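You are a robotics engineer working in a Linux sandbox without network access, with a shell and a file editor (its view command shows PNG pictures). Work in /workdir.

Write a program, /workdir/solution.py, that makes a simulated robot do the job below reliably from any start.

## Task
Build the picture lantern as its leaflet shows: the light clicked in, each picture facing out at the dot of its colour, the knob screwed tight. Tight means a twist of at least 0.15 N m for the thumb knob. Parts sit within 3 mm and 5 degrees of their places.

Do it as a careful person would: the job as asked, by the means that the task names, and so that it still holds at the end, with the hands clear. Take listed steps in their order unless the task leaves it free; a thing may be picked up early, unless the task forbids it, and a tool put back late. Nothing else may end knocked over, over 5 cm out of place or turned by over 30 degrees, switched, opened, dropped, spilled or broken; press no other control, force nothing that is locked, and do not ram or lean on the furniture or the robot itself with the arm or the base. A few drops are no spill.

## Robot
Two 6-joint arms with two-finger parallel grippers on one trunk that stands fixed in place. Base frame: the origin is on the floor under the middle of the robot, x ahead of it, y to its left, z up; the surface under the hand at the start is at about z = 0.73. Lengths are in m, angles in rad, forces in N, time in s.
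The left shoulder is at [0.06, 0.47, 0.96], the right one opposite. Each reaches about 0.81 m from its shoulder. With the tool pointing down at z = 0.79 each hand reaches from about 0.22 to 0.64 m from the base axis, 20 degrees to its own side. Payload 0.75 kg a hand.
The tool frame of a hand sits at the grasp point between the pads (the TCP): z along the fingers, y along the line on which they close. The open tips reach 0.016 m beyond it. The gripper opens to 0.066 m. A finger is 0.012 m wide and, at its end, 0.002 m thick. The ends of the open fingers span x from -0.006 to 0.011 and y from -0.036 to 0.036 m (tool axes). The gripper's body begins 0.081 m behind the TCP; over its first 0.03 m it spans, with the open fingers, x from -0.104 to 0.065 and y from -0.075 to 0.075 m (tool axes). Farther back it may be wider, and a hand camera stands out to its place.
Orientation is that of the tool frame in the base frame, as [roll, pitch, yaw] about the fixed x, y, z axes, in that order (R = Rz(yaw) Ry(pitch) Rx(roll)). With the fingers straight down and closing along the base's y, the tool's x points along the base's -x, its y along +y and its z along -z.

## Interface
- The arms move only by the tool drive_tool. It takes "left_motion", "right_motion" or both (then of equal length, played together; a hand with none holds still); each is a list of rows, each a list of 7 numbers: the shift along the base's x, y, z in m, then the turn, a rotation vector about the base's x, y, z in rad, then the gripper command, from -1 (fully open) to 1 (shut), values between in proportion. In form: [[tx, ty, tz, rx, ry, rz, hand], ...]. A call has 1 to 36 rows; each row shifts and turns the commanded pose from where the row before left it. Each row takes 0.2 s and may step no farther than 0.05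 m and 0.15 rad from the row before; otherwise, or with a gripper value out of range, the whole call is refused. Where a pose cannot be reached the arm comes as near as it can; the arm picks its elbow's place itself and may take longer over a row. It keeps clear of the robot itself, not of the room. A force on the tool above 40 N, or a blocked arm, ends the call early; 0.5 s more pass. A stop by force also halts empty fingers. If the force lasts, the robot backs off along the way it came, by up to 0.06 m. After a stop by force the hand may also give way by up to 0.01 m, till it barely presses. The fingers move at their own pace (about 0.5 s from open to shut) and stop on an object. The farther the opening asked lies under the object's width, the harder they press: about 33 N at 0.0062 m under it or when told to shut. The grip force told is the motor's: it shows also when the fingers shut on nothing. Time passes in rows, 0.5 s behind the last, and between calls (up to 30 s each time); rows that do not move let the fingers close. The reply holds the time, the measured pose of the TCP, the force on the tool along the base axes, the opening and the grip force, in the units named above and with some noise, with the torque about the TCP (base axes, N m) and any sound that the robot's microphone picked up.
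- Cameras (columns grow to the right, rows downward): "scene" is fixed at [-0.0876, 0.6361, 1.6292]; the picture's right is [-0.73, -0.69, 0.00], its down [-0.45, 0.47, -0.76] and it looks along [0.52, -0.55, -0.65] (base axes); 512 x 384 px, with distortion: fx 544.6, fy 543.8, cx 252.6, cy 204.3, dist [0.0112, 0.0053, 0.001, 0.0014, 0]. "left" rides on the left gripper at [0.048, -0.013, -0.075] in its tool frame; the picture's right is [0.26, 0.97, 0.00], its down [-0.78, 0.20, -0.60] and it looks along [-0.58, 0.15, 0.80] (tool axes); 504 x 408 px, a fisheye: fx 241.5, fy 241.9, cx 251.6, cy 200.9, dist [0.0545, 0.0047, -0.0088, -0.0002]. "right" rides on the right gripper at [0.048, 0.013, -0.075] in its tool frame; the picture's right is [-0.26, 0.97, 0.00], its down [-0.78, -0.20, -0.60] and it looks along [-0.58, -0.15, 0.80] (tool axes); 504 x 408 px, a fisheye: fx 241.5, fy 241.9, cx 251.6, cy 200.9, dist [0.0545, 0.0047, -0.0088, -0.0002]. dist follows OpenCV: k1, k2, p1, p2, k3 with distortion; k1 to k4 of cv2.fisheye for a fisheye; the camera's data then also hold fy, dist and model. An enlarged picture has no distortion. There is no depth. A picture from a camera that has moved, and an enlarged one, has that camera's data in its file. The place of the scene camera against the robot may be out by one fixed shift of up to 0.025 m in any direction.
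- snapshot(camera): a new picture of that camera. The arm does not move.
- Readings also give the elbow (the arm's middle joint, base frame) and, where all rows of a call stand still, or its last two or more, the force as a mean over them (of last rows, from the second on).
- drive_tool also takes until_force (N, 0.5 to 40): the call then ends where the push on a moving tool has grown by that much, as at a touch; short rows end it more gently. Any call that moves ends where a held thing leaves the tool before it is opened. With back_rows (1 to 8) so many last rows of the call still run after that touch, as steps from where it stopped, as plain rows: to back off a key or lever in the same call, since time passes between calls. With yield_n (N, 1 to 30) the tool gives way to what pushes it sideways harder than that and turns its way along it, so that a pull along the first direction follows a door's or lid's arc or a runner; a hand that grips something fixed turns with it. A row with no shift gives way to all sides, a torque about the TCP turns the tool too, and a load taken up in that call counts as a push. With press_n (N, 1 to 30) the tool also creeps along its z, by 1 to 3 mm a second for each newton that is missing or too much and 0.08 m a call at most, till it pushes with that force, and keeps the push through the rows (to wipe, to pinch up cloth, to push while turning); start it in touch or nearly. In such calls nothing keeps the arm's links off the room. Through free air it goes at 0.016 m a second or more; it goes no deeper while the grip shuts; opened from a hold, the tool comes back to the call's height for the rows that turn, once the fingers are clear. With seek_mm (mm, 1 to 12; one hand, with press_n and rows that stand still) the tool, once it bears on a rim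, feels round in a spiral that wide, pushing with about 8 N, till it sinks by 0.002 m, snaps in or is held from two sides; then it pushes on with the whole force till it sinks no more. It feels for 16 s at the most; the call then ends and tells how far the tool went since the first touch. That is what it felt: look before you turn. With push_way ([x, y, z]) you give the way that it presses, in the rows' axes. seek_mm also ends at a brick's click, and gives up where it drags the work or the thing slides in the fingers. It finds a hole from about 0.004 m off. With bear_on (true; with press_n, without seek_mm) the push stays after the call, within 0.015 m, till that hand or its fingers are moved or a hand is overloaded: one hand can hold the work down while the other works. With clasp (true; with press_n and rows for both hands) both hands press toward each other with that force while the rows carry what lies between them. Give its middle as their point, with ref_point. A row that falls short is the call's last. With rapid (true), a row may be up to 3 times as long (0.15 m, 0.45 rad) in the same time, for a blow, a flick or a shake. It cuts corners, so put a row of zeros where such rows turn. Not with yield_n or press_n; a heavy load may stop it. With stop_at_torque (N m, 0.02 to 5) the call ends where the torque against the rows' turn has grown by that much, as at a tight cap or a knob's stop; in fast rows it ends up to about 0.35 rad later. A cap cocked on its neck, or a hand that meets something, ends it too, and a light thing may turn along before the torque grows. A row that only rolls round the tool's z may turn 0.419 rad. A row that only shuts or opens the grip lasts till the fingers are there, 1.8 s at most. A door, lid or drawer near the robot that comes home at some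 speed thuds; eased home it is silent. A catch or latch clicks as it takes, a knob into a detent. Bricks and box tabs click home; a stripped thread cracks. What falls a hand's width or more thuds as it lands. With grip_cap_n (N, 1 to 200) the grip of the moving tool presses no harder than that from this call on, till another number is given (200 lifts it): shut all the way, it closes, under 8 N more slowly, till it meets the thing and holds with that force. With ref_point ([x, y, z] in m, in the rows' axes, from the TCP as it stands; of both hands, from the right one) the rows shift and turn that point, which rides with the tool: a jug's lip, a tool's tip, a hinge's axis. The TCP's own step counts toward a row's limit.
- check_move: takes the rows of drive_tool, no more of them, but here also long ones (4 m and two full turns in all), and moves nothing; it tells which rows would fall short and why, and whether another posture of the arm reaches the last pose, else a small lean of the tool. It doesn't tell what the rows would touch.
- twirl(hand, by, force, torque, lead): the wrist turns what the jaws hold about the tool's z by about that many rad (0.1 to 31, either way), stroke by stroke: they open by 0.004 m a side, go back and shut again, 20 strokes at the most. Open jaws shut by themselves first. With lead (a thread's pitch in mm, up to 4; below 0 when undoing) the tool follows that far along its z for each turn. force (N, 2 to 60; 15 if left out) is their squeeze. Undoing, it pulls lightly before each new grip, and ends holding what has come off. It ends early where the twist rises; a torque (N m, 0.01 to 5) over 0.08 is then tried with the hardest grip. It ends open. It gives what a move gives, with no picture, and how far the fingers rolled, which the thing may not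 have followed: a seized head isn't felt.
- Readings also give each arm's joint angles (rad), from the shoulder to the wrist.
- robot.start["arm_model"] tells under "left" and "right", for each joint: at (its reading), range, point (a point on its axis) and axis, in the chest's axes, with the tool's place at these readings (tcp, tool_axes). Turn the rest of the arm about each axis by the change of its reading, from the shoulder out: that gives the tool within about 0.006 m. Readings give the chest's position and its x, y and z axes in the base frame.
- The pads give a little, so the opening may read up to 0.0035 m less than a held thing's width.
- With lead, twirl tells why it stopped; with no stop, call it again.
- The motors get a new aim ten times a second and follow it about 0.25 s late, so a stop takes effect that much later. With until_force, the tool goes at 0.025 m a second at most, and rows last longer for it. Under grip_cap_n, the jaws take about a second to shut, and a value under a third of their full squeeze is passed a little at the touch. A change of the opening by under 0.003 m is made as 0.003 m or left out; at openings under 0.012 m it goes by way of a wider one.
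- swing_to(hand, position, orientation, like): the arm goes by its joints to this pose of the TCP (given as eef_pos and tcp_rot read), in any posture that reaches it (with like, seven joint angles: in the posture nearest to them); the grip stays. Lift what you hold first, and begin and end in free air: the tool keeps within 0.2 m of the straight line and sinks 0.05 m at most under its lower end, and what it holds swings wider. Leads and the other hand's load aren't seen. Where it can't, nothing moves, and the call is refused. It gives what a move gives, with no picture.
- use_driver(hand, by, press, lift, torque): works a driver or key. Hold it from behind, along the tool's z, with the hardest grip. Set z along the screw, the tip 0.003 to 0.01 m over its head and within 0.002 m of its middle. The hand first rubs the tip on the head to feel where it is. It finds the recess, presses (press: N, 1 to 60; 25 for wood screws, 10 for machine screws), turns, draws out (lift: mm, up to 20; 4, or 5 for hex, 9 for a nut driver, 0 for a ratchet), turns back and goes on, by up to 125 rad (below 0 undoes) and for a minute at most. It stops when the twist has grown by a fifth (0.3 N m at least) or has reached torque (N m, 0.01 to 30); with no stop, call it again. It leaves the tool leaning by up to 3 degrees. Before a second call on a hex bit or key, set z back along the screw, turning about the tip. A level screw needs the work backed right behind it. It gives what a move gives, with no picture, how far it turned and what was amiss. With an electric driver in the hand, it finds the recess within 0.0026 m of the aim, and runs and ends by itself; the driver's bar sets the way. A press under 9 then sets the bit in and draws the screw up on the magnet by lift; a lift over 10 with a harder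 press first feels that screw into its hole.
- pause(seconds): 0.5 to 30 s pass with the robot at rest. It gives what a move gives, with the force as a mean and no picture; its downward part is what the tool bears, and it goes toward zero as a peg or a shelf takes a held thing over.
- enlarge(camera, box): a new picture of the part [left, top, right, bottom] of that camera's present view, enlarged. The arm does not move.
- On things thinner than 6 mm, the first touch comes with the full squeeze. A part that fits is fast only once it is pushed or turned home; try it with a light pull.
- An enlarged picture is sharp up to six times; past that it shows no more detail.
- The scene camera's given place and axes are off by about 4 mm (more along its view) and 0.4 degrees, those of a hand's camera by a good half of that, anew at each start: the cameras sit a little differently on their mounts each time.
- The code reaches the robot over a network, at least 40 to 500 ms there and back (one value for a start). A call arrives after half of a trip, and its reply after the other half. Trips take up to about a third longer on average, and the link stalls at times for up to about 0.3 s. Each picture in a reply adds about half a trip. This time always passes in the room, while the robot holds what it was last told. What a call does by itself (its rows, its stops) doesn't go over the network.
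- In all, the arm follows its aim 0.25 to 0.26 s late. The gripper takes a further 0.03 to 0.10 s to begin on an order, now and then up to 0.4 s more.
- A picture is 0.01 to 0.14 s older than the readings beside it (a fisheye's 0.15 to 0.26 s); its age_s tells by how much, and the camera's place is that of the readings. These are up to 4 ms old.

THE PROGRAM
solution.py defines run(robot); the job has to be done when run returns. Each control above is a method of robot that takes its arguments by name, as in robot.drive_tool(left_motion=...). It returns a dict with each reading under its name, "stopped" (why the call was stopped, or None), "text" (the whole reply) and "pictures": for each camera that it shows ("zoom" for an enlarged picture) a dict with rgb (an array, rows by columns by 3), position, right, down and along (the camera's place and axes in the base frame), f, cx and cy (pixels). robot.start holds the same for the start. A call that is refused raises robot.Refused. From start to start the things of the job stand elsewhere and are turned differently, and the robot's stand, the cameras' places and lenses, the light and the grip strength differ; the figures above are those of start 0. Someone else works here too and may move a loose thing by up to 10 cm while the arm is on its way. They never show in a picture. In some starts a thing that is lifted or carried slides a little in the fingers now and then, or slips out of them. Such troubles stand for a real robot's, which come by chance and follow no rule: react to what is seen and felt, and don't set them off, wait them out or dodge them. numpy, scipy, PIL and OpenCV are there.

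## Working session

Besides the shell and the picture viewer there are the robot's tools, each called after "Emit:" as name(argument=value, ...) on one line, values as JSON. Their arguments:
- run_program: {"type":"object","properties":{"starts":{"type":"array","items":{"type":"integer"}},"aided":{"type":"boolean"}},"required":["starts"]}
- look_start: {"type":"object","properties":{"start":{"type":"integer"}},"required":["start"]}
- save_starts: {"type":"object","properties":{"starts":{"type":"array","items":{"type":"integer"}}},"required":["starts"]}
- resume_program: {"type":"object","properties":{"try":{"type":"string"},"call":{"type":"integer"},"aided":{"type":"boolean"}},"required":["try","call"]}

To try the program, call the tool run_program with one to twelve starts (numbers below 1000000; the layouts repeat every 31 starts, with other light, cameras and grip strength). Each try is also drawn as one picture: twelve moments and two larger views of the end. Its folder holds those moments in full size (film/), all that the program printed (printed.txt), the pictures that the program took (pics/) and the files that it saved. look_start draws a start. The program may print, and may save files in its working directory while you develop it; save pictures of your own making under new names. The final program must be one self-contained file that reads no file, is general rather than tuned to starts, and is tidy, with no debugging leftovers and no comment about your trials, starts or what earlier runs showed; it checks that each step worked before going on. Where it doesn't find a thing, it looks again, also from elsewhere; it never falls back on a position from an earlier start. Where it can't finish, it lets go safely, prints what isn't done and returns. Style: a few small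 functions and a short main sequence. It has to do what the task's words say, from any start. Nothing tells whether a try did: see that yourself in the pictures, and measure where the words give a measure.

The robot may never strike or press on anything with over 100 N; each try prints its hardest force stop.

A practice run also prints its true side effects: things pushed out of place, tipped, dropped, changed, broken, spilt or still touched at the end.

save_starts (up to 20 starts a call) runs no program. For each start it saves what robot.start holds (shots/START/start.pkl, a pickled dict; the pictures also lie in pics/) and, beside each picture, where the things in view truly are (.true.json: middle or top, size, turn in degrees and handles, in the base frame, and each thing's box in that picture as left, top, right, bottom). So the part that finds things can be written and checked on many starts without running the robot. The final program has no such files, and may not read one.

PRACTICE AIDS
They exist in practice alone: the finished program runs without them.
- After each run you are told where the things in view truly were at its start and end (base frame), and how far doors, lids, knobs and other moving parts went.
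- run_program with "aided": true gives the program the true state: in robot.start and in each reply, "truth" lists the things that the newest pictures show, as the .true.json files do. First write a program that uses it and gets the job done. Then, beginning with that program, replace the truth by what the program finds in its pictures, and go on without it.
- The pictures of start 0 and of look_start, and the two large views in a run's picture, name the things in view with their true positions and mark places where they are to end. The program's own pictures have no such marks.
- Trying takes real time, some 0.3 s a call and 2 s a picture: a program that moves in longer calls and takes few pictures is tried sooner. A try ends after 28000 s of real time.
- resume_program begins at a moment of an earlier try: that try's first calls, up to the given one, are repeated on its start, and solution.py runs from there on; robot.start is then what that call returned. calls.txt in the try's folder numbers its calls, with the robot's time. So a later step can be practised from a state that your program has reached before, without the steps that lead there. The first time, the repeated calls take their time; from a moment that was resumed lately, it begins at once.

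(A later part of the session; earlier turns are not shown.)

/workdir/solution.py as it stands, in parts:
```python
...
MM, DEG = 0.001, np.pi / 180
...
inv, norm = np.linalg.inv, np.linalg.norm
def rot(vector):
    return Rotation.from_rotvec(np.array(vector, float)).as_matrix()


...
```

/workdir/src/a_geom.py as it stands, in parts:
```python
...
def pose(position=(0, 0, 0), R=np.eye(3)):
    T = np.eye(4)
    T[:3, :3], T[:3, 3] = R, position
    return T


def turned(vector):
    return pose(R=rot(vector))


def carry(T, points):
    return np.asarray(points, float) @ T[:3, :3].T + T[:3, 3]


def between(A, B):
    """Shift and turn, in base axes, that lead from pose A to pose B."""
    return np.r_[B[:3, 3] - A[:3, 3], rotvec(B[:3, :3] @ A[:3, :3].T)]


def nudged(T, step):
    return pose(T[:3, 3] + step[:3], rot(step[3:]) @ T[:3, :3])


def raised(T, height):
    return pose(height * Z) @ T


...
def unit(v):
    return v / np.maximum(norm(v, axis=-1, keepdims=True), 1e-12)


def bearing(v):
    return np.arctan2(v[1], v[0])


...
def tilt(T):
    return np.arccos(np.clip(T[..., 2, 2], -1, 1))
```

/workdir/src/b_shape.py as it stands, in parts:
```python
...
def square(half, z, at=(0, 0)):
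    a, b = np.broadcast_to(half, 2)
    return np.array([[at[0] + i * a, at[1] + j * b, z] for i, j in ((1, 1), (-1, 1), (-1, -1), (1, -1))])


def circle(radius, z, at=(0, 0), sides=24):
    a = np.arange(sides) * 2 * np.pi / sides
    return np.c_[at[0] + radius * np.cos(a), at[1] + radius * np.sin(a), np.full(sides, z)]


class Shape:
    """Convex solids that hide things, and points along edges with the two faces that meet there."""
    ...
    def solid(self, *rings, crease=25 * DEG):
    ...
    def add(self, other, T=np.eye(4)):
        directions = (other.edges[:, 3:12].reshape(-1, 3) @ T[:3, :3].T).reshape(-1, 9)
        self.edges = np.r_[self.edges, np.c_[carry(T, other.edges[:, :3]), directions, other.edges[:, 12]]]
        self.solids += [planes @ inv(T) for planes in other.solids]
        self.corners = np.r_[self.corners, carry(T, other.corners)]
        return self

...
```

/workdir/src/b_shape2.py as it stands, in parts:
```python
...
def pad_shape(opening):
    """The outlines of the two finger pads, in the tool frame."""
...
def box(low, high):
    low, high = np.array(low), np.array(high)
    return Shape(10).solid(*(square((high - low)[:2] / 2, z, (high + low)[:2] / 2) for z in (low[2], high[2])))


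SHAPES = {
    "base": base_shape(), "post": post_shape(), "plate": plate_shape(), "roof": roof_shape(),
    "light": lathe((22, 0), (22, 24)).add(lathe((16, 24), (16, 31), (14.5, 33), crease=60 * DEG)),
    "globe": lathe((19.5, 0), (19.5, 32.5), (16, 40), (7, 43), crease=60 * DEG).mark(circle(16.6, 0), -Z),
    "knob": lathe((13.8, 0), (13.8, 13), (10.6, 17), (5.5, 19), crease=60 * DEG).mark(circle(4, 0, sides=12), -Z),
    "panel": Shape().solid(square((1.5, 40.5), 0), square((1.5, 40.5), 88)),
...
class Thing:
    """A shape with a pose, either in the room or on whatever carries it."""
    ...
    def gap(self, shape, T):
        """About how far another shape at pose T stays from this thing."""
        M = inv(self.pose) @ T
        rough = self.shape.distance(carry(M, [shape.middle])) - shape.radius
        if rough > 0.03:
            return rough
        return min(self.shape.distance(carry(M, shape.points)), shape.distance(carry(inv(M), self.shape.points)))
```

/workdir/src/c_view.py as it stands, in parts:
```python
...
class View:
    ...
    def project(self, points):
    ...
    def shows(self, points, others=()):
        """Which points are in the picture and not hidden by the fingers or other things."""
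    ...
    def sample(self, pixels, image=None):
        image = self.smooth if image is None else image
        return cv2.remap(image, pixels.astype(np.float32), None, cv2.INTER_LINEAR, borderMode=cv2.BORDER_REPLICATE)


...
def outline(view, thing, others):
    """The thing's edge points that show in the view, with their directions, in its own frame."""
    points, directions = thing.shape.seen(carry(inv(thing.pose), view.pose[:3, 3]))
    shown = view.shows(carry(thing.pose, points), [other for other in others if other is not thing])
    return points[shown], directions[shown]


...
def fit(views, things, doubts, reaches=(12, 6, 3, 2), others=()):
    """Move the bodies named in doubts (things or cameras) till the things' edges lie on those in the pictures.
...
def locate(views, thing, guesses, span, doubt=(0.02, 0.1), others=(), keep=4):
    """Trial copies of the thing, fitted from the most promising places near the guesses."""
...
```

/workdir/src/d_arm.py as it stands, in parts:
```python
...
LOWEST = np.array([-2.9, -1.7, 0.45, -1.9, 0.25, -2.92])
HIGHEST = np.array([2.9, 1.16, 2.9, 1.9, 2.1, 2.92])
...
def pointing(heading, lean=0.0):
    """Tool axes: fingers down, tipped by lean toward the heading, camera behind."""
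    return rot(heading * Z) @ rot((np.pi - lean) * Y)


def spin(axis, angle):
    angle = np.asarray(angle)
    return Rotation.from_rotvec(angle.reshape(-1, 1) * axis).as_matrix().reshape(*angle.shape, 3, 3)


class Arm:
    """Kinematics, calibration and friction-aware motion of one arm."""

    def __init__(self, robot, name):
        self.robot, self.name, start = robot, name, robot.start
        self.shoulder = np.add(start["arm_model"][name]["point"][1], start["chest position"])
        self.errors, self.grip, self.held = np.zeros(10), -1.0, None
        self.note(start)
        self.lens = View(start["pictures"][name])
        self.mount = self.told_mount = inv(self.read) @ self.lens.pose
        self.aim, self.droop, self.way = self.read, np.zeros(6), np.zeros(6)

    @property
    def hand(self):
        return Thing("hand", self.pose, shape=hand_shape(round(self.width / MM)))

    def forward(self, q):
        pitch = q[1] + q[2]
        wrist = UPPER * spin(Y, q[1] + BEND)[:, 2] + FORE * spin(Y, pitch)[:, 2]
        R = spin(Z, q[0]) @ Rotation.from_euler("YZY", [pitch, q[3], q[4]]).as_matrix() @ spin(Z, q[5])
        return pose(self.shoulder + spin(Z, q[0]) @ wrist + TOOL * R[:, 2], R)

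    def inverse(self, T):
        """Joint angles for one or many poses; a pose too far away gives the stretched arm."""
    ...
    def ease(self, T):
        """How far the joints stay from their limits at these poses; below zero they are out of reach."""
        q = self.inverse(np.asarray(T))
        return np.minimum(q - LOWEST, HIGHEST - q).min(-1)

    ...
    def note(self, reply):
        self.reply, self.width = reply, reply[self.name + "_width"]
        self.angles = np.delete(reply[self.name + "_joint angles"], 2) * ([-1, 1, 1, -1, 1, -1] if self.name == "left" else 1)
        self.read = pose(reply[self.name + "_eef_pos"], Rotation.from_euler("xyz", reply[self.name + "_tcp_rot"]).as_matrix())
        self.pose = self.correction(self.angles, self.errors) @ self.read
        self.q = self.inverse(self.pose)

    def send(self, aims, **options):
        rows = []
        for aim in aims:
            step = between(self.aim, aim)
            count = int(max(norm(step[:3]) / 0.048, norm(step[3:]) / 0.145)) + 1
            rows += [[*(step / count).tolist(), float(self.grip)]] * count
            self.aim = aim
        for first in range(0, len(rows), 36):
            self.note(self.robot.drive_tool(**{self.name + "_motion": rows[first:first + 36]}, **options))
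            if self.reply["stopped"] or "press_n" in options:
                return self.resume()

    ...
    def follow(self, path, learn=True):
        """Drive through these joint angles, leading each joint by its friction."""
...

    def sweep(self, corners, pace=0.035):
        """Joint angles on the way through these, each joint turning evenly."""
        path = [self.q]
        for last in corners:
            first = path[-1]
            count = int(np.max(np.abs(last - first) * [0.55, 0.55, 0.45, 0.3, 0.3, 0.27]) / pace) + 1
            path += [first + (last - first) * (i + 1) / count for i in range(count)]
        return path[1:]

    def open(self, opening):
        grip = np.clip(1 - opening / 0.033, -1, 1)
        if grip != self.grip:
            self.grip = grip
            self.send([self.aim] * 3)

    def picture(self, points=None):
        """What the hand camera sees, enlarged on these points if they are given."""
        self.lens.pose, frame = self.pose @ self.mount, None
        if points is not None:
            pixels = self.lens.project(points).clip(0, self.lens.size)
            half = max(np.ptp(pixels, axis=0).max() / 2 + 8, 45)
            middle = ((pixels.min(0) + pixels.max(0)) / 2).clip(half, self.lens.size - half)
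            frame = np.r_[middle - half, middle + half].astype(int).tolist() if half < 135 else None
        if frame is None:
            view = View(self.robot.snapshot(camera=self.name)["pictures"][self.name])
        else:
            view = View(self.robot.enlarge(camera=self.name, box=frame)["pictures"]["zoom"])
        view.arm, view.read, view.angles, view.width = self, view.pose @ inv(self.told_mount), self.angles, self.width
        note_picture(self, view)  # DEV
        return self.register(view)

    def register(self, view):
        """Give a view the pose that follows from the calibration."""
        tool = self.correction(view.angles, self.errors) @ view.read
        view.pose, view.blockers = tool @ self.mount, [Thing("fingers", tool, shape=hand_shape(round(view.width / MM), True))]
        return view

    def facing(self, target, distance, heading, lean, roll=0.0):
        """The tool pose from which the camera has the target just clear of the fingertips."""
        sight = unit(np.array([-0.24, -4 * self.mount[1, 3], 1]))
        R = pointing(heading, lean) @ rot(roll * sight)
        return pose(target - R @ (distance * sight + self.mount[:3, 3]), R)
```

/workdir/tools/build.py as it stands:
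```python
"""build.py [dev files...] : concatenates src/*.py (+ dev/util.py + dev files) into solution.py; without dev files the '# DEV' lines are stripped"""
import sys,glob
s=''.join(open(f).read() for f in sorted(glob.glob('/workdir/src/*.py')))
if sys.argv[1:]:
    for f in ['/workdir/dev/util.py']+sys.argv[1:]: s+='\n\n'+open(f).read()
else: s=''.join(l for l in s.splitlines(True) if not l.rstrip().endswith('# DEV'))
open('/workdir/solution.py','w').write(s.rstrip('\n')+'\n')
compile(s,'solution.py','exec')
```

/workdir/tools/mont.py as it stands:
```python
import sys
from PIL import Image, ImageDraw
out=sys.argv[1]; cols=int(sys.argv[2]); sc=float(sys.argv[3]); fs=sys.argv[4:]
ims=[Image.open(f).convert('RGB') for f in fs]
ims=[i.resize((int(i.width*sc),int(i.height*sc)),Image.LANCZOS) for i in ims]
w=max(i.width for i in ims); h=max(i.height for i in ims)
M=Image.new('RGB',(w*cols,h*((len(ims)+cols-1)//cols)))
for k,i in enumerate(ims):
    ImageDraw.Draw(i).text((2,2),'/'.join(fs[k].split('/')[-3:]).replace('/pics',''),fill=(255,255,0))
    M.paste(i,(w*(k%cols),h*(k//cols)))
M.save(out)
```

```bash
cd /workdir; cat > src/e_kinds.py <<'E'


# ---------------------------------------------------------------- what is known of the parts

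TABLE, BOARD = 0.73, 0.017
WORKPLACE = np.array([0.305, 0.025, TABLE])
STAND = Thing("stand", shape=box((-200, -700, 600), (160, 700, 840)))
TOP = Thing("table", shape=box((190, -900, 600), (900, 900, 730)))
LEAFLET = Thing("leaflet", shape=Shape(20).solid(square((100, 400), 730, (800, 0)), square((40, 400), 1010, (860, 0))))
IN_RACK = ([("post", pose(np.array([-70, y, 5]) * MM)) for y in (-90, -30, 30, 90)]
           + [("panel", pose(np.array([x, y, 5]) * MM, rot(np.pi * Z))) for x in (0, 72.5) for y in (-60, 60)])
SHAPES["kit"] = functools.reduce(lambda kit, part: kit.add(SHAPES[part[0]], part[1]), IN_RACK, Shape().add(SHAPES["rack"]))

# turns: how many turns about z look alike; the grip's point, width and free room under it; attitudes it may rest in
Kind = collections.namedtuple("Kind", "turns point width room tilts")
KINDS = {
    "base": Kind(4, (47, 0, 22), 56, 6, (0,)), "kit": Kind(1, None, 0, 0, (0,)), "tray": Kind(2, None, 0, 0, (0,)),
    "post": Kind(4, (0, 0, 70), 18, 16, (0, 90)), "panel": Kind(2, (0, 0, 78), 3, 16, (0,)),
    "plate": Kind(4, (0, 0, 14.5), 24, 6, (0, 10)), "roof": Kind(4, (0, 0, 29), 32, 6, (0, 10)),
    "light": Kind(360, (0, 0, 20), 44, 6.5, (0, 90, 180)), "globe": Kind(360, (0, 0, 22), 39, 14, (0, 40, 90, 180)),
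    "knob": Kind(360, (0, 0, 8), 27, 6, (0, 45, 90, 180)),
}

# size of a patch (mm), and its least and greatest redness, yellowness and brightness
PAINTS = {
    "base": (130, (0.15, 0.26, -0.4), (0.7, 0.9, 1)), "tray": (200, (0.08, 0.13, -0.6), (0.3, 0.4, 0.4)),
    "kit": (150, (-9, -0.25, -1.5), (-0.35, 0.25, 0.1)), "post": (25, (-9, -0.25, -1.5), (-0.35, 0.25, 0.1)),
    "plate": (100, (-0.1, -0.1, 0.2), (0.14, 0.28, 1)), "roof": (100, (-9, -0.25, -0.3), (-0.25, 0.25, 1)),
    "light": (44, (-0.3, -0.3, -9), (0.3, 0.3, -0.45)), "globe": (38, (-0.1, -0.05, 0.1), (0.14, 0.3, 1)),
    "knob": (26, (-0.1, 0.42, -2), (0.8, 9, 1)),
}
HUES = {"orange": (0.6, 0.8), "green": (-0.65, 0.75), "purple": (0.5, -0.85), "blue": (-0.75, -0.65)}


def alike(kind, T, most=360):
    """All poses that look like this one."""
    count = min(KINDS[kind].turns, most)
    turns = np.tile(np.eye(4), (count, 1, 1))
    turns[:, :3, :3] = spin(Z, np.arange(count) * 2 * np.pi / count)
    return T @ turns


def likest(kind, T, reference):
    poses = alike(kind, T)
    return poses[np.einsum("nij,ij->n", poses[:, :3, :3], reference[:3, :3]).argmax()]


def resting(kind, spot, angle, heading, spun=0.0, level=TABLE):
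    """The pose of a thing with its middle over a spot, tipped by an angle toward a heading."""
    shape, R = SHAPES[kind], rot(heading * Z) @ rot(angle * Y) @ rot((spun - heading * (angle < 1)) * Z)
    return pose([*(spot[:2] - (R @ shape.middle)[:2]), level - (shape.corners @ R[2]).min()], R)


def attitudes(kind, spot):
    """The poses in which a thing may be found at a spot."""
    turns, poses = KINDS[kind].turns, []
    for angle in KINDS[kind].tilts:
        headings = [0] if angle % 180 == 0 else range(0, 360, 90 if angle < 20 else 10 if kind == "post" else 24)
        spins = range(0, 360 // turns, 9) if angle < 20 else [0]
        poses += [resting(kind, spot, *np.radians([angle, heading, spun])) for heading in headings for spun in spins]
    return poses


def tints(view, points):
    """Redness, yellowness and brightness where these points show."""
    r, g, b = np.moveaxis(np.log((view.sample(view.project(points)) + 4) / view.arm.grey), -1, 0)
    return np.stack([r - g, g - b, g], -1)


def painted(view, kind, points):
    shades = tints(view, points)
    return ((shades > PAINTS[kind][1]) & (shades < PAINTS[kind][2])).all(-1)


def spots(view, kind, others):
    """Places on the table where the picture has a patch of this kind's colour and size."""
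    step, height = 0.004, TABLE + SHAPES[kind].middle[2] + BOARD / 2
    grid = np.stack(np.meshgrid(np.arange(0.18, 0.8, step), np.arange(-0.62, 0.62, step), [height]), -1)[:, :, 0]
    mask = painted(view, kind, grid)
    mask[mask] = view.shows(grid[mask], others)
    size = round(PAINTS[kind][0] * MM / step)
    inner, outer = (cv2.blur(mask.astype(np.float32), (n, n)) for n in (size, 2 * size))
    score, found = inner - 0.8 * outer, []
    while len(found) < 3 and score.max() > 0.07:
        found.append(grid.reshape(-1, 3)[score.argmax()])
        score[norm(grid - found[-1], axis=2) < PAINTS[kind][0] * MM] = 0
    return found


def paint_share(view, thing, others):
    """How much of the thing shows its kind's colour."""
    points = outline(view, thing, others)[0]
    if len(points) < 10:
        return 0.0
    return painted(view, thing.kind, carry(thing.pose, 0.8 * points + 0.2 * thing.shape.middle)[None]).mean()


def colour_names(shades):
    """The four colours, matched to four measured tints."""
    hues = unit(np.array(shades)[:, :2])
    return max(itertools.permutations(HUES), key=lambda names: sum(hue @ HUES[name] for hue, name in zip(hues, names)))
E
cat > src/f_bench.py <<'E'


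# ---------------------------------------------------------------- the bench: finding things and getting about

class Failure(Exception):
    """A step didn't work."""


class Bench:
    """The two arms and all things that have been found."""

    def __init__(self, robot):
        self.arms = self.left, self.right = Arm(robot, "left"), Arm(robot, "right")
        self.things = []

    def partner(self, arm):
        return self.right if arm is self.left else self.left

    def nearer(self, point):
        return sorted(self.arms, key=lambda arm: norm(point - arm.shoulder))

    def obstacles(self, *but):
        return [thing for thing in self.things if thing not in but] + [STAND, TOP]

    def gaps(self, arm, T, obstacles):
        bodies = [(arm.hand.shape, T)] + ([(arm.held.shape, T @ arm.held.local)] if arm.held else [])
        return np.array([min(thing.gap(*body) for body in bodies) for thing in obstacles])

    def route(self, arm, goal, obstacles):
        """Joint angles of the corners of the lowest free way to the goal."""
        need = np.minimum(0.022, np.minimum(self.gaps(arm, arm.pose, obstacles), self.gaps(arm, goal, obstacles)) - 0.003)
        for height, home in itertools.product((0, 0.86, 0.92, 0.98, 1.04, 1.1), ([], [arm.home])):
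            first, last = (raised(T, max(0, height - T[2, 3])) for T in (arm.pose, goal))
            corners = [arm.inverse(T).clip(LOWEST, HIGHEST) for T in (first, *home, last, goal)]
            if (not home or height > 1) and all(
                    (self.gaps(arm, arm.forward(q), obstacles) >= need).all() for q in arm.sweep(corners, 0.025)):
                break
        return corners

    def travel(self, arm, goal):
        """Go round everything to the goal; the other hand makes way."""
        corners, other = self.route(arm, goal, self.obstacles(arm.held) + [LEAFLET]), self.partner(arm)
        near = min(self.gaps(arm, arm.forward(q), [other.hand])[0] for q in arm.sweep(corners, 0.05))
        if near < 0.025 and goal is not arm.home:
            self.travel(other, other.home)
        path = arm.sweep(corners, rest=True)
        if len(path) > 9:
            arm.follow(path[:-3])
            path = path[-3:]
        arm.follow(path)
        note_travel(arm, goal)  # DEV

    def viewpoints(self, arm, target, distances, headings=(0, 0.5, -0.5, 1, -1), leans=(0.3, 0.1, 0.5, 0.7), rolls=(0,)):
        """Poses from which the hand camera has a clear view of the target."""
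        ahead, others = bearing(target - arm.shoulder), self.obstacles(arm.held) + [LEAFLET]
        for distance, heading, lean, roll in itertools.product(distances, headings, leans, rolls):
            T = arm.facing(target, distance, ahead + heading, lean, roll)
            if arm.ease(T) > 0.08 and self.gaps(arm, T, others).min() > 0.04:
                yield T

    def spot(self, arm, view, kind):
        """The thing of this kind in a wide picture, checked in an enlarged one."""
        for place in spots(view, kind, self.things):
            reach = SHAPES[kind].radius
            close = arm.picture(place + circle(1.2 * reach / MM + 20, 0) * MM)
            trials = locate([close], Thing(kind), attitudes(kind, place), 0.02 + 0.45 * reach, others=self.things, keep=6)
            for trial in trials:
                whole, paint = close.shows(trial.corners).mean(), paint_share(close, trial, self.things)
                note_fit("spot", [close], [trial], self.things, whole, paint, trial is trials[0])  # DEV
                if trial.quality > 0.6 and whole > 0.6 and paint > 0.12 and abs(trial.corners[:, 2].min() - 0.74) < 0.04:
                    return trial

    def find(self, kinds, first=()):
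        """Look over the table, from more and more places, till one thing of each kind is found."""
        found = {}
        sweep = [(x, y, 0.75) for x, y in ((0.58, -0.04), (0.58, 0.27), (0.58, -0.33), (0.36, -0.18), (0.36, 0.2))]
        for heading, target in itertools.product((0, 0.7, -0.7), np.array([*first, *sweep])):
            arm = self.nearer(target)[0]
            towards = heading - 0.6 * bearing(target - arm.shoulder)
            for T in itertools.islice(self.viewpoints(arm, target, (0.33, 0.4), (towards, heading, 0)), 1):
                arm.open(0.066)
                self.travel(arm, T)
                view = arm.picture()
                for kind in kinds:
                    if kind not in found and (thing := self.spot(arm, view, kind)):
                        found[kind] = thing
                        self.things.append(thing)
            if len(found) == len(kinds):
                return [found[kind] for kind in kinds]
        raise Failure("can't find the " + ", ".join(kind for kind in kinds if kind not in found))

    def inspect(self, thing):
        """Look at a thing from two sides to learn its place and attitude; look for it if it is gone."""
        for _ in range(3):
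            arm, views, middle = self.nearer(thing.middle)[0], [], thing.middle
            distances = 0.17 + thing.shape.radius * 1.3 + np.array([0, 0.06, 0.12])
            arm.open(0.066)
            for side in (1, -1):
                for T in itertools.islice(self.viewpoints(arm, middle, distances, side * np.array([0.7, 0.4, 1.1, 0.1])), 1):
                    self.travel(arm, T)
                    views.append(arm.picture(middle + circle(thing.shape.radius / MM + 22, 0) * MM))
            guesses = [thing.pose] + attitudes(thing.kind, middle)
            for best in locate(views, thing, guesses, 0.025, (0.02, 0.2), self.things, 10)[:1] if views else ():
                note_fit("inspect", views, [best], [t for t in self.things if t is not thing])  # DEV
                if best.quality > 0.6:
                    thing.pose, thing.views = best.pose, views
                    return
            self.things.remove(thing)
            again, = self.find([thing.kind], [middle * [1, 1, 0] + 0.75 * Z])
            thing.carrier, thing.pose, self.things[-1] = None, again.pose, thing
        raise Failure("can't make out how the " + thing.kind + " lies")


def fit_mount(arm):
    """Find where the camera truly sits on the hand, from the pads at two openings."""
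    shifts = []
    for opening in (0.04, 0.066):
        arm.open(opening)
        view, pads = arm.picture(carry(arm.pose, pad_shape(arm.width).edges[:, :3] * [1, 1, 0.2])), pad_shape(arm.width)
        tool, view.blockers = view.pose @ inv(arm.mount), []
        trials = [Thing("pads", tool @ pose(np.array(shift) * 0.002), shape=pads) for shift in itertools.product((1, -1), repeat=3)]
        for trial in trials:
            fit([view], [trial], {trial: (0.004, 0.002)}, (16, 9, 5, 3))
        best = max(trials, key=lambda trial: trial.quality)
        shifts.append((inv(best.pose) @ tool)[:3, 3] * (best.quality > 0.5))
        note_fit("pads", [view], [best], (), shifts[-1] * 1e3)  # DEV
    arm.mount = pose(np.mean(shifts, 0)) @ arm.mount


def spread_out(arm, poses, count):
    """Those of the poses that differ most in their joint angles, in an order for a short trip."""
    angles, chosen = arm.inverse(np.array(poses)) * [1, 1.5, 1.5, 1, 1, 0.6], [0]
    while len(chosen) < min(count, len(poses)):
        chosen.append(norm(angles[:, None] - angles[chosen], axis=2).min(1).argmax())
    return [poses[i] for i in sorted(chosen, key=lambda i: angles[i, 5])]


def calibrate(bench, base):
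    """Learn the errors of both arms' joints from views of the base."""
    sights = []
    for arm in bench.arms:
        poses = list(bench.viewpoints(arm, base.middle, (0.28, 0.38), leans=(0.45, 0.2, 0.75), rolls=(0, 1.3, -1.3)))
        for T in spread_out(arm, poses, 7):
            bench.travel(arm, T)
            view = arm.picture(base.middle + circle(130, 0) * MM)
            guesses = [base.pose @ turned(angle * Z) for angle in (0, 0.07, -0.07)]
            sights += [(view, inv(view.pose) @ trial.pose) for trial in locate([view], base, guesses, 0.045)[:1] if trial.quality > 0.75]

    def misfit(x):
        place = nudged(level, x[20:])
        bench.left.errors, bench.right.errors = x[:10], x[10:20]
        misses = [between(place, view.arm.register(view).pose @ seen) / np.repeat([0.001, 0.004], 2 * [3]) for view, seen in sights]
        return np.r_[np.concatenate(misses), x / np.r_[np.tile(np.repeat([0.012, 0.04, 0.02], (3, 3, 4)), 2), 1, 1, 5e-4, 1e-3, 1e-3, 1]]

    level = resting("base", base.middle, 0, 0, bearing(base.pose[:3, 0]))
    solution = least_squares(misfit, np.zeros(26), x_scale=0.01, loss="soft_l1").x
    misses = misfit(solution)[:-26].reshape(-1, 6)
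    log("calibration", len(sights), solution * 1e3, misses.std(0))  # DEV
    base.pose = nudged(level, solution[20:])
    for arm in bench.arms:
        arm.renew()
    return all(sum(view.arm is arm and np.abs(miss).max() < 3 for (view, _), miss in zip(sights, misses)) > 4 for arm in bench.arms)
E
python - <<'E'
s=open('/workdir/src/d_arm.py').read()
s=s.replace('''        self.aim, self.droop, self.way = self.read, np.zeros(6), np.zeros(6)

''','''        self.aim, self.droop, self.way = self.read, np.zeros(6), np.zeros(6)
        self.home = pose([0.29, 0.85 * self.shoulder[1], 1.0], pointing(0))
        table = np.array([[x, y, 0.73] for x in np.arange(0.24, 0.42, 0.02) for y in np.arange(-0.45, 0.5, 0.02)])
        self.register(self.tagged(self.lens))
        colours = self.lens.sample(self.lens.project(table)[None])[0, self.lens.shows(table)]
        grey = np.median(colours, 0) if len(colours) > 20 else np.ones(3)
        self.grey = 164 * (grey / grey[1]).clip(0.88, 1.12)

''')
s=s.replace('''        view.arm, view.read, view.angles, view.width = self, view.pose @ inv(self.told_mount), self.angles, self.width
        note_picture(self, view)  # DEV
        return self.register(view)
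''','''        self.register(self.tagged(view))
        note_picture(self, view)  # DEV
        return view

    def tagged(self, view):
        view.arm, view.read, view.angles, view.width = self, view.pose @ inv(self.told_mount), self.angles, self.width
        return view
''')
s=s.replace('''    def send(self''','''    def renew(self):
        """Take a new calibration into account."""
        before = self.q
        self.note(self.reply)
        self.droop += self.q - before

    def send(self''')
s=s.replace('''    def sweep(self, corners, pace=0.035):''','''    def sweep(self, corners, pace=0.035, rest=False):''').replace('''            path += [first + (last - first) * (i + 1) / count for i in range(count)]
        return path[1:]''','''            path += [first] * (rest and count > 1 and len(path) > 2)
            path += [first + (last - first) * (i + 1) / count for i in range(count)]
        return path[1:]''')
open('/workdir/src/d_arm.py','w').write(s)
E
cat > dev/util.py <<'E'
import pickle,time,os
np.set_printoptions(precision=2,suppress=True,linewidth=200)
_L=[]; _N=[0,0.0]
def log(*a):
    if not _L: _L.append(open('log.txt','w'))
    print('%d %.0fs'%tuple(_N),*[round(float(x),3) if isinstance(x,(float,np.floating)) else x for x in a],file=_L[0],flush=True)
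class Spy:
    def __init__(s,r): s.r=r; s.start=r.start; s.truth={}
    def __getattr__(s,n):
        if n.startswith('__') or n=='r': raise AttributeError(n)
        f=getattr(s.r,n)
        if n=='Refused': return f
        def g(**k):
            _N[0]+=1; out=f(**k); _N[1]=out.get('t',_N[1])
            if 'truth' in out and 'pictures' in out and out['pictures']: s.truth=out['truth']
            if out.get('stopped'): log('STOPPED',out['stopped'])
            return out
        return g
    def __getstate__(s): return {'start':None,'truth':{}}
    def __setstate__(s,d): s.__dict__.update(d)
def note_picture(arm,v):
    v.n=_N[0]; os.makedirs('v',exist_ok=True)
    d={k:x for k,x in v.__dict__.items() if k not in('smooth','blockers','rgb','arm')}
    d.update(png=cv2.imencode('.png',v.rgb[...,::-1].astype(np.uint8))[1],tool=v.blockers[0].pose,armname=arm.name,grey=arm.grey,lag=between(arm.read,v.read))
    pickle.dump(d,open('v/%04d.pkl'%v.n,'wb'))
_F=[0]
def note_fit(tag,views,things,others,*more):
    if more and more[-1] is False: return
    os.makedirs('o',exist_ok=True); ims=[]; _F[0]+=1
    for v in views:
        im=np.zeros((504,504,3),np.uint8); im[:v.rgb.shape[0]]=v.rgb[...,::-1]
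        for t in things:
            for u in v.project(carry(t.pose,outline(v,t,others)[0])): cv2.circle(im,tuple(np.round(u).astype(int).tolist()),0,(0,0,255),-1)
        ims.append(im)
    name='o/%04d_%s_%s_%d'%(views[-1].n,tag,things[0].kind,_F[0])
    cv2.imwrite(name+'.png',np.hstack(ims))
    pickle.dump(dict(views=[(v.n,v.pose) for v in views],things=[(t.kind,t.pose) for t in things],others=[(t.kind,t.pose) for t in others if t not in things]),open(name+'.pkl','wb'))
    log(tag,[v.n for v in views],*['%s q%.2f at %s tilt %.1f yaw %.1f;'%(t.kind,getattr(t,'quality',0),(t.pose[:3,3]*1e3).round(1),tilt(t.pose)/DEG,bearing(t.pose[:3,0])/DEG) for t in things],*more)
def note_travel(arm,goal):
    with open('droop.txt','a') as f: print(arm.name,_N[0],*arm.q.round(4),*arm.droop.round(4),*(between(goal,arm.pose)*1e3).round(1),file=f)
E
cat > dev/t1.py <<'E'
def run(robot):
    robot=Spy(robot); bench=Bench(robot)
    for arm in bench.arms:
        bench.travel(arm,pose([0.34,0.5*arm.shoulder[1],0.95],pointing(0,-0.1)))
        for o in (0.0,0.015): arm.open(o); arm.picture(carry(arm.pose,pad_shape(0.03).edges[:,:3]*[1,1,.2]))
        fit_mount(arm)
    base,kit=bench.find(['base','kit'])
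    log(calibrate(bench,base))
    bench.things.remove(kit)
    ts=bench.find(['kit','roof','plate','globe','light','knob','tray'])
    for t in ts[1:6]: bench.inspect(t)
    for t in bench.things: log('END',t.kind,t.middle*1e3,tilt(t.pose)/DEG,bearing(t.pose[:3,0])/DEG)
E
python tools/build.py dev/t1.py
```

```text
(no output)
```

Emit:
run_program(starts=[4,8,14])

```text
start 4: the program crashed; ended at 357 s after 171 calls; force stops 0; side effects: none; picture: runs/009_start4/film.png
truly, at the start (base frame, m): lantern base middle [0.52, 0.032, 0.743], turned 4.0 degrees; corner post middle [0.484, 0.367, 0.79], turned -88.0 degrees; corner post middle [0.486, 0.307, 0.79], turned -88.0 degrees; corner post middle [0.489, 0.247, 0.79], turned -88.0 degrees; corner post middle [0.491, 0.187, 0.79], turned -88.0 degrees; blue picture panel middle [0.628, 0.342, 0.779], turned -88.0 degrees; orange picture panel middle [0.555, 0.34, 0.779], turned -88.0 degrees; green picture panel middle [0.56, 0.22, 0.779], turned -88.0 degrees; purple picture panel middle [0.632, 0.223, 0.779], turned -88.0 degrees; light globe middle [0.32, -0.051, 0.75], turned 73.0 degrees; ceiling plate middle [0.594, -0.161, 0.772], turned -89.0 degrees; lantern roof middle [0.646, -0.368, 0.764], turned -104.0 degrees; light module middle [0.449, -0.414, 0.747], turned 171.0 degrees; thumb knob middle [0.494, -0.181, 0.756], turned -123.0 degrees; lantern roof board middle [0.556, -0.237, 0.738], turned -89.0 degrees
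truly, at the end (base frame, m): lantern base middle [0.52, 0.032, 0.743], turned 4.0 degrees; corner post middle [0.484, 0.367, 0.79], turned -88.0 degrees; corner post middle [0.486, 0.307, 0.79], turned -88.0 degrees; corner post middle [0.489, 0.247, 0.79], turned -88.0 degrees; corner post middle [0.491, 0.187, 0.79], turned -88.0 degrees; blue picture panel middle [0.628, 0.342, 0.779], turned -88.0 degrees; orange picture panel middle [0.555, 0.34, 0.779], turned -88.0 degrees; green picture panel middle [0.56, 0.22, 0.779], turned -88.0 degrees; purple picture panel middle [0.632, 0.223, 0.779], turned -88.0 degrees; light globe middle [0.32, -0.051, 0.75], turned 73.0 degrees; ceiling plate middle [0.602, -0.214, 0.772], turned -89.0 degrees; lantern roof middle [0.646, -0.368, 0.764], turned -104.0 degrees; light module middle [0.449, -0.414, 0.747], turned 171.0 degrees; thumb knob middle [0.494, -0.181, 0.756], turned -123.0 degrees; lantern roof board middle [0.556, -0.237, 0.738], turned -89.0 degrees; lantern wall board middle [0.558, 0.28, 0.738], turned -88.0 degrees
Traceback (most recent call last):
  File "solution.py", line 932, in run
    for t in ts[1:6]: bench.inspect(t)
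                      ~~~~~~~~~~~~~^^^
  File "solution.py", line 826, in inspect
    raise Failure("can't make out how the " + thing.kind + " lies")
<run_path>.Failure: can't make out how the globe lies

start 8: the program crashed; ended at 258 s after 157 calls; force stops 0; side effects: none; picture: runs/009_start8/film.png
truly, at the start (base frame, m): lantern base middle [0.534, 0.051, 0.743], turned -19.0 degrees; corner post middle [0.49, 0.375, 0.79], turned -90.0 degrees; corner post middle [0.49, 0.315, 0.79], turned -90.0 degrees; corner post middle [0.49, 0.255, 0.79], turned -90.0 degrees; corner post middle [0.49, 0.195, 0.79], turned -90.0 degrees; blue picture panel middle [0.633, 0.345, 0.779], turned -90.0 degrees; orange picture panel middle [0.56, 0.345, 0.779], turned -90.0 degrees; green picture panel middle [0.56, 0.225, 0.779], turned -90.0 degrees; purple picture panel middle [0.633, 0.225, 0.779], turned -90.0 degrees; light globe middle [0.415, -0.083, 0.751], turned 59.0 degrees; ceiling plate middle [0.561, -0.196, 0.772], turned 87.0 degrees; lantern roof middle [0.662, -0.401, 0.762], turned -30.0 degrees; light module middle [0.49, -0.335, 0.752], turned 180.0 degrees; thumb knob middle [0.434, -0.174, 0.746], turned 79.0 degrees; lantern wall board middle [0.56, 0.285, 0.738], turned -90.0 degrees; lantern roof board middle [0.56, -0.245, 0.738], turned -90.0 degrees
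truly, at the end (base frame, m): lantern base middle [0.534, 0.051, 0.743], turned -19.0 degrees; corner post middle [0.49, 0.375, 0.79], turned -90.0 degrees; corner post middle [0.49, 0.315, 0.79], turned -90.0 degrees; corner post middle [0.49, 0.255, 0.79], turned -90.0 degrees; corner post middle [0.49, 0.195, 0.79], turned -90.0 degrees; blue picture panel middle [0.633, 0.345, 0.779], turned -90.0 degrees; orange picture panel middle [0.56, 0.345, 0.779], turned -90.0 degrees; green picture panel middle [0.56, 0.225, 0.779], turned -90.0 degrees; purple picture panel middle [0.633, 0.225, 0.779], turned -90.0 degrees; light globe middle [0.415, -0.083, 0.751], turned 59.0 degrees; ceiling plate middle [0.561, -0.196, 0.772], turned 87.0 degrees; lantern roof middle [0.662, -0.401, 0.762], turned -30.0 degrees; light module middle [0.49, -0.335, 0.752], turned 180.0 degrees; thumb knob middle [0.434, -0.174, 0.746], turned 79.0 degrees; lantern roof board middle [0.56, -0.245, 0.738], turned -90.0 degrees; lantern wall board middle [0.56, 0.285, 0.738], turned -90.0 degrees
Traceback (most recent call last):
  File "solution.py", line 932, in run
    for t in ts[1:6]: bench.inspect(t)
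                      ~~~~~~~~~~~~~^^^
  File "solution.py", line 826, in inspect
    raise Failure("can't make out how the " + thing.kind + " lies")
<run_path>.Failure: can't make out how the globe lies

start 14: the program crashed; ended at 235 s after 143 calls; force stops 0; side effects: none; picture: runs/009_start14/film.png
truly, at the start (base frame, m): lantern base middle [0.598, 0.037, 0.743], turned 159.0 degrees; corner post middle [0.49, 0.375, 0.79], turned -90.0 degrees; corner post middle [0.49, 0.315, 0.79], turned -90.0 degrees; corner post middle [0.49, 0.255, 0.79], turned -90.0 degrees; corner post middle [0.49, 0.195, 0.79], turned -90.0 degrees; blue picture panel middle [0.633, 0.345, 0.779], turned -90.0 degrees; orange picture panel middle [0.56, 0.345, 0.779], turned -90.0 degrees; green picture panel middle [0.56, 0.225, 0.779], turned -90.0 degrees; purple picture panel middle [0.633, 0.225, 0.779], turned -90.0 degrees; light globe middle [0.439, -0.037, 0.751], turned -116.0 degrees; ceiling plate middle [0.626, -0.167, 0.772], turned -6.0 degrees; lantern roof middle [0.638, -0.376, 0.764], turned 8.0 degrees; light module middle [0.511, -0.415, 0.747], turned 82.0 degrees; thumb knob middle [0.41, -0.119, 0.739], turned -89.0 degrees; lantern wall board middle [0.56, 0.285, 0.738], turned -90.0 degrees; lantern roof board middle [0.561, -0.233, 0.738], turned -92.0 degrees
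truly, at the end (base frame, m): lantern base middle [0.598, 0.037, 0.743], turned 159.0 degrees; corner post middle [0.49, 0.375, 0.79], turned -90.0 degrees; corner post middle [0.49, 0.315, 0.79], turned -90.0 degrees; corner post middle [0.49, 0.255, 0.79], turned -90.0 degrees; corner post middle [0.49, 0.195, 0.79], turned -90.0 degrees; blue picture panel middle [0.633, 0.345, 0.779], turned -90.0 degrees; orange picture panel middle [0.56, 0.345, 0.779], turned -90.0 degrees; green picture panel middle [0.56, 0.225, 0.779], turned -90.0 degrees; purple picture panel middle [0.633, 0.225, 0.779], turned -90.0 degrees; light globe middle [0.439, -0.037, 0.751], turned -116.0 degrees; ceiling plate middle [0.626, -0.167, 0.772], turned -6.0 degrees; lantern roof middle [0.638, -0.376, 0.764], turned 8.0 degrees; light module middle [0.511, -0.415, 0.747], turned 82.0 degrees; thumb knob middle [0.41, -0.119, 0.739], turned -89.0 degrees; lantern roof board middle [0.561, -0.233, 0.738], turned -92.0 degrees; lantern wall board middle [0.56, 0.285, 0.738], turned -90.0 degrees
Traceback (most recent call last):
  File "solution.py", line 932, in run
    for t in ts[1:6]: bench.inspect(t)
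                      ~~~~~~~~~~~~~^^^
  File "solution.py", line 826, in inspect
    raise Failure("can't make out how the " + thing.kind + " lies")
<run_path>.Failure: can't make out how the globe lies
```

```bash
cd /workdir; cut -c1-210 runs/009_start8/log.txt; grep -h -e pads -e calib runs/009_start{4,14}/log.txt | cut -c1-200
```

```text
7 7s pads [7] pads q0.57 at [341.  233.3 946.8] tilt 174.6 yaw 179.9; [ 3.03  2.36 -5.17]
9 9s pads [9] pads q0.80 at [340.2 231.8 948.3] tilt 174.6 yaw 180.0; [ 2.11  3.67 -3.78]
17 18s pads [17] pads q0.55 at [ 337.1 -237.8  957.7] tilt 174.5 yaw -179.4; [-2.37  2.73  6.58]
19 19s pads [19] pads q0.62 at [ 338.4 -238.   954.8] tilt 174.7 yaw -179.4; [-1.13  3.12  3.82]
23 24s spot [23] base q0.96 at [529.4  60.5 734.6] tilt 3.3 yaw 70.2; 0.75 0.808 True
24 24s spot [24] kit q0.46 at [ 695.8 -297.2  759.4] tilt 2.0 yaw 38.2; 0.786 0.158 True
25 24s spot [25] kit q0.53 at [506.7 304.3 746.5] tilt 3.8 yaw -5.8; 0.475 0.282 True
26 24s spot [26] kit q0.56 at [ 738.6 -213.9  804.6] tilt 1.8 yaw -99.9; 0.932 0.003 True
29 32s spot [29] kit q0.91 at [554.3 288.6 727.6] tilt 1.6 yaw 0.2; 0.982 0.09 True
78 150s calibration 14 [-12.83   5.35  -5.2    2.7  -19.64   0.44  -1.79  10.93  -1.26   0.15   7.79  -2.94  -4.58 -53.84  19.92  -8.44  -7.3  -11.13  -0.77   1.51   5.56 -15.98  -0.08   0.17  -0.66  10.9 ] [1.
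78 150s True
82 157s spot [82] kit q0.44 at [ 721.3 -327.6  748.1] tilt 0.2 yaw 33.9; 0.782 0.226 True
83 157s spot [83] kit q0.51 at [531.1 270.3 750.2] tilt 1.0 yaw 9.5; 0.773 0.383 True
84 157s spot [84] kit q0.65 at [ 817.7 -239.4  812.6] tilt 3.9 yaw 80.1; 0.05 0.0 True
85 157s spot [85] roof q0.86 at [ 659.3 -407.1  749. ] tilt 10.2 yaw 58.2; 1.0 0.877 True
86 157s spot [86] plate q0.81 at [ 561.4 -206.1  748.5] tilt 1.8 yaw -3.2; 1.0 0.772 True
87 157s spot [87] globe q0.63 at [ 727.9 -135.1  750.3] tilt 42.2 yaw -0.0; 1.0 0.56 True
88 157s spot [88] light q0.79 at [542.6 409.8 740.9] tilt 90.3 yaw -27.0; 1.0 0.121 True
89 157s spot [89] knob q0.76 at [585.1 347.  721.6] tilt 89.1 yaw -26.9; 1.0 0.0 True
90 157s spot [90] tray q0.86 at [ 564.  -258.   717.7] tilt 6.2 yaw -0.6; 1.0 0.926 True
94 168s spot [94] kit q0.59 at [434.1 286.3 730.2] tilt 0.8 yaw 172.5; 0.93 0.332 True
98 174s spot [98] kit q0.51 at [ 535.4 -498.1  693.6] tilt 1.8 yaw -120.1; 0.832 0.001 True
102 181s spot [102] kit q0.54 at [ 772.7 -169.4  810.3] tilt 3.5 yaw 94.8; 1.0 0.041 True
103 181s spot [103] kit q0.52 at [714.6 158.6 670.1] tilt 3.4 yaw -144.8; 0.255 0.0 True
107 188s spot [107] kit q0.62 at [557.2 324.4 811.2] tilt 5.6 yaw -87.7; 0.059 0.024 True
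108 188s spot [108] kit q0.73 at [ 685.7 -180.8  814.1] tilt 1.5 yaw 64.5; 0.009 0.0 True
109 188s spot [109] kit q0.51 at [821.7 155.9 740.9] tilt 1.8 yaw -174.4; 1.0 0.007 True
116 203s spot [116] kit q0.93 at [562.6 277.2 729.4] tilt 0.2 yaw -0.6; 0.982 0.217 True
122 215s inspect [119, 122] roof q0.67 at [ 660.4 -408.   744.1] tilt 7.6 yaw 58.1;
128 225s inspect [125, 128] plate q0.75 at [ 562.2 -205.4  749.7] tilt 0.5 yaw -3.3;
133 232s inspect [131, 133] globe q0.60 at [ 738. -138.  748.] tilt 41.8 yaw 0.8;
136 235s spot [136] globe q0.63 at [ 736.2 -137.5  755.2] tilt 41.4 yaw 1.0; 1.0 0.372 True
141 242s inspect [138, 141] globe q0.57 at [ 742.1 -136.8  744.8] tilt 42.1 yaw -1.0;
144 244s spot [144] globe q0.64 at [ 759.9 -134.3  744.3] tilt 39.3 yaw -4.3; 1.0 0.0 True
145 244s spot [145] globe q0.56 at [764.5 271.  724.5] tilt 34.7 yaw 0.7; 1.0 0.422 True
146 244s spot [146] globe q0.64 at [793.8 120.1 728.9] tilt 40.7 yaw -8.5; 1.0 0.088 True
149 248s spot [149] globe q0.69 at [ 733.3 -134.9  755.2] tilt 40.9 yaw -0.1; 1.0 0.784 True
154 255s inspect [151, 154] globe q0.59 at [ 744.  -135.5  743.5] tilt 41.2 yaw 0.2;
157 258s spot [157] globe q0.65 at [ 736.3 -137.5  755.4] tilt 41.4 yaw 0.6; 1.0 0.566 True
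8 14s pads [8] pads q0.60 at [336.9 232.4 951.2] tilt 174.0 yaw -179.8; [-2.9   2.73  1.95]
10 16s pads [10] pads q0.79 at [337.3 232.4 950.3] tilt 174.0 yaw -179.8; [-2.52  3.31  1.36]
18 28s pads [18] pads q0.49 at [ 340.6 -235.7  950.4] tilt 174.2 yaw -179.7; [ 0. -0. -0.]
20 30s pads [20] pads q0.70 at [ 342.5 -235.9  947.1] tilt 174.4 yaw -179.7; [ 2.62 -0.3  -3.85]
96 218s calibration 14 [-12.49  -0.72   5.06  21.55 -43.53  27.88  -1.9   -0.6   -0.11   0.69 -13.83  -7.89  18.15  13.68  -8.76 -11.29  11.63   3.31  -1.3   -1.2    0.88   0.25  -0.39  -0.28  -0.68  
7 7s pads [7] pads q0.54 at [335.7 234.2 953.5] tilt 174.5 yaw -179.8; [-2.9   0.75  3.6 ]
9 9s pads [9] pads q0.75 at [336.7 234.5 950.6] tilt 174.5 yaw -179.9; [-1.56  0.58  0.84]
17 17s pads [17] pads q0.66 at [ 340.5 -233.2  953.6] tilt 174.2 yaw -179.7; [-0.56 -2.79  3.12]
19 19s pads [19] pads q0.78 at [ 341.6 -233.4  950.7] tilt 174.3 yaw -179.7; [ 0.81 -2.59  0.38]
86 154s calibration 14 [ 18.72 -11.66   8.91 -63.98  11.71 -34.57  -3.37   6.03  -1.88   1.06  -9.43  -7.82   4.42  23.15  28.57 -24.07  -0.64   3.36  -2.2   -1.42 -11.76  -4.88   0.08  -0.09  -3.57  
```

```bash
cd /workdir/runs/009_start8; python ../../tools/mont.py /workdir/tmp/m.png 4 0.85 o/0007* o/0009* o/0029* o/0085* o/0087* o/0088* o/0089* o/0090* 2>&1 | tail -1; ls o | head -3; python ../../tools/mont.py /workdir/tmp/m.png 4 0.85 o/00{07,09,29,85,87,88,89,90}*.png; python ../../tools/mont.py /workdir/tmp/m2.png 2 0.8 o/01{22,28}*.png pics/081_left.png
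```

```text
PIL.UnidentifiedImageError: cannot identify image file 'o/0007_pads_pads_1.pkl'
0007_pads_pads_1.pkl
0007_pads_pads_1.png
0009_pads_pads_2.pklTraceback (most recent call last):
  File "/workdir/runs/009_start8/../../tools/mont.py", line 4, in <module>
    ims=[Image.open(f).convert('RGB') for f in fs]
         ~~~~~~~~~~^^^
    fp = builtins.open(filename, "rb")
FileNotFoundError: [Errno 2] No such file or directory: 'pics/081_left.png'
```

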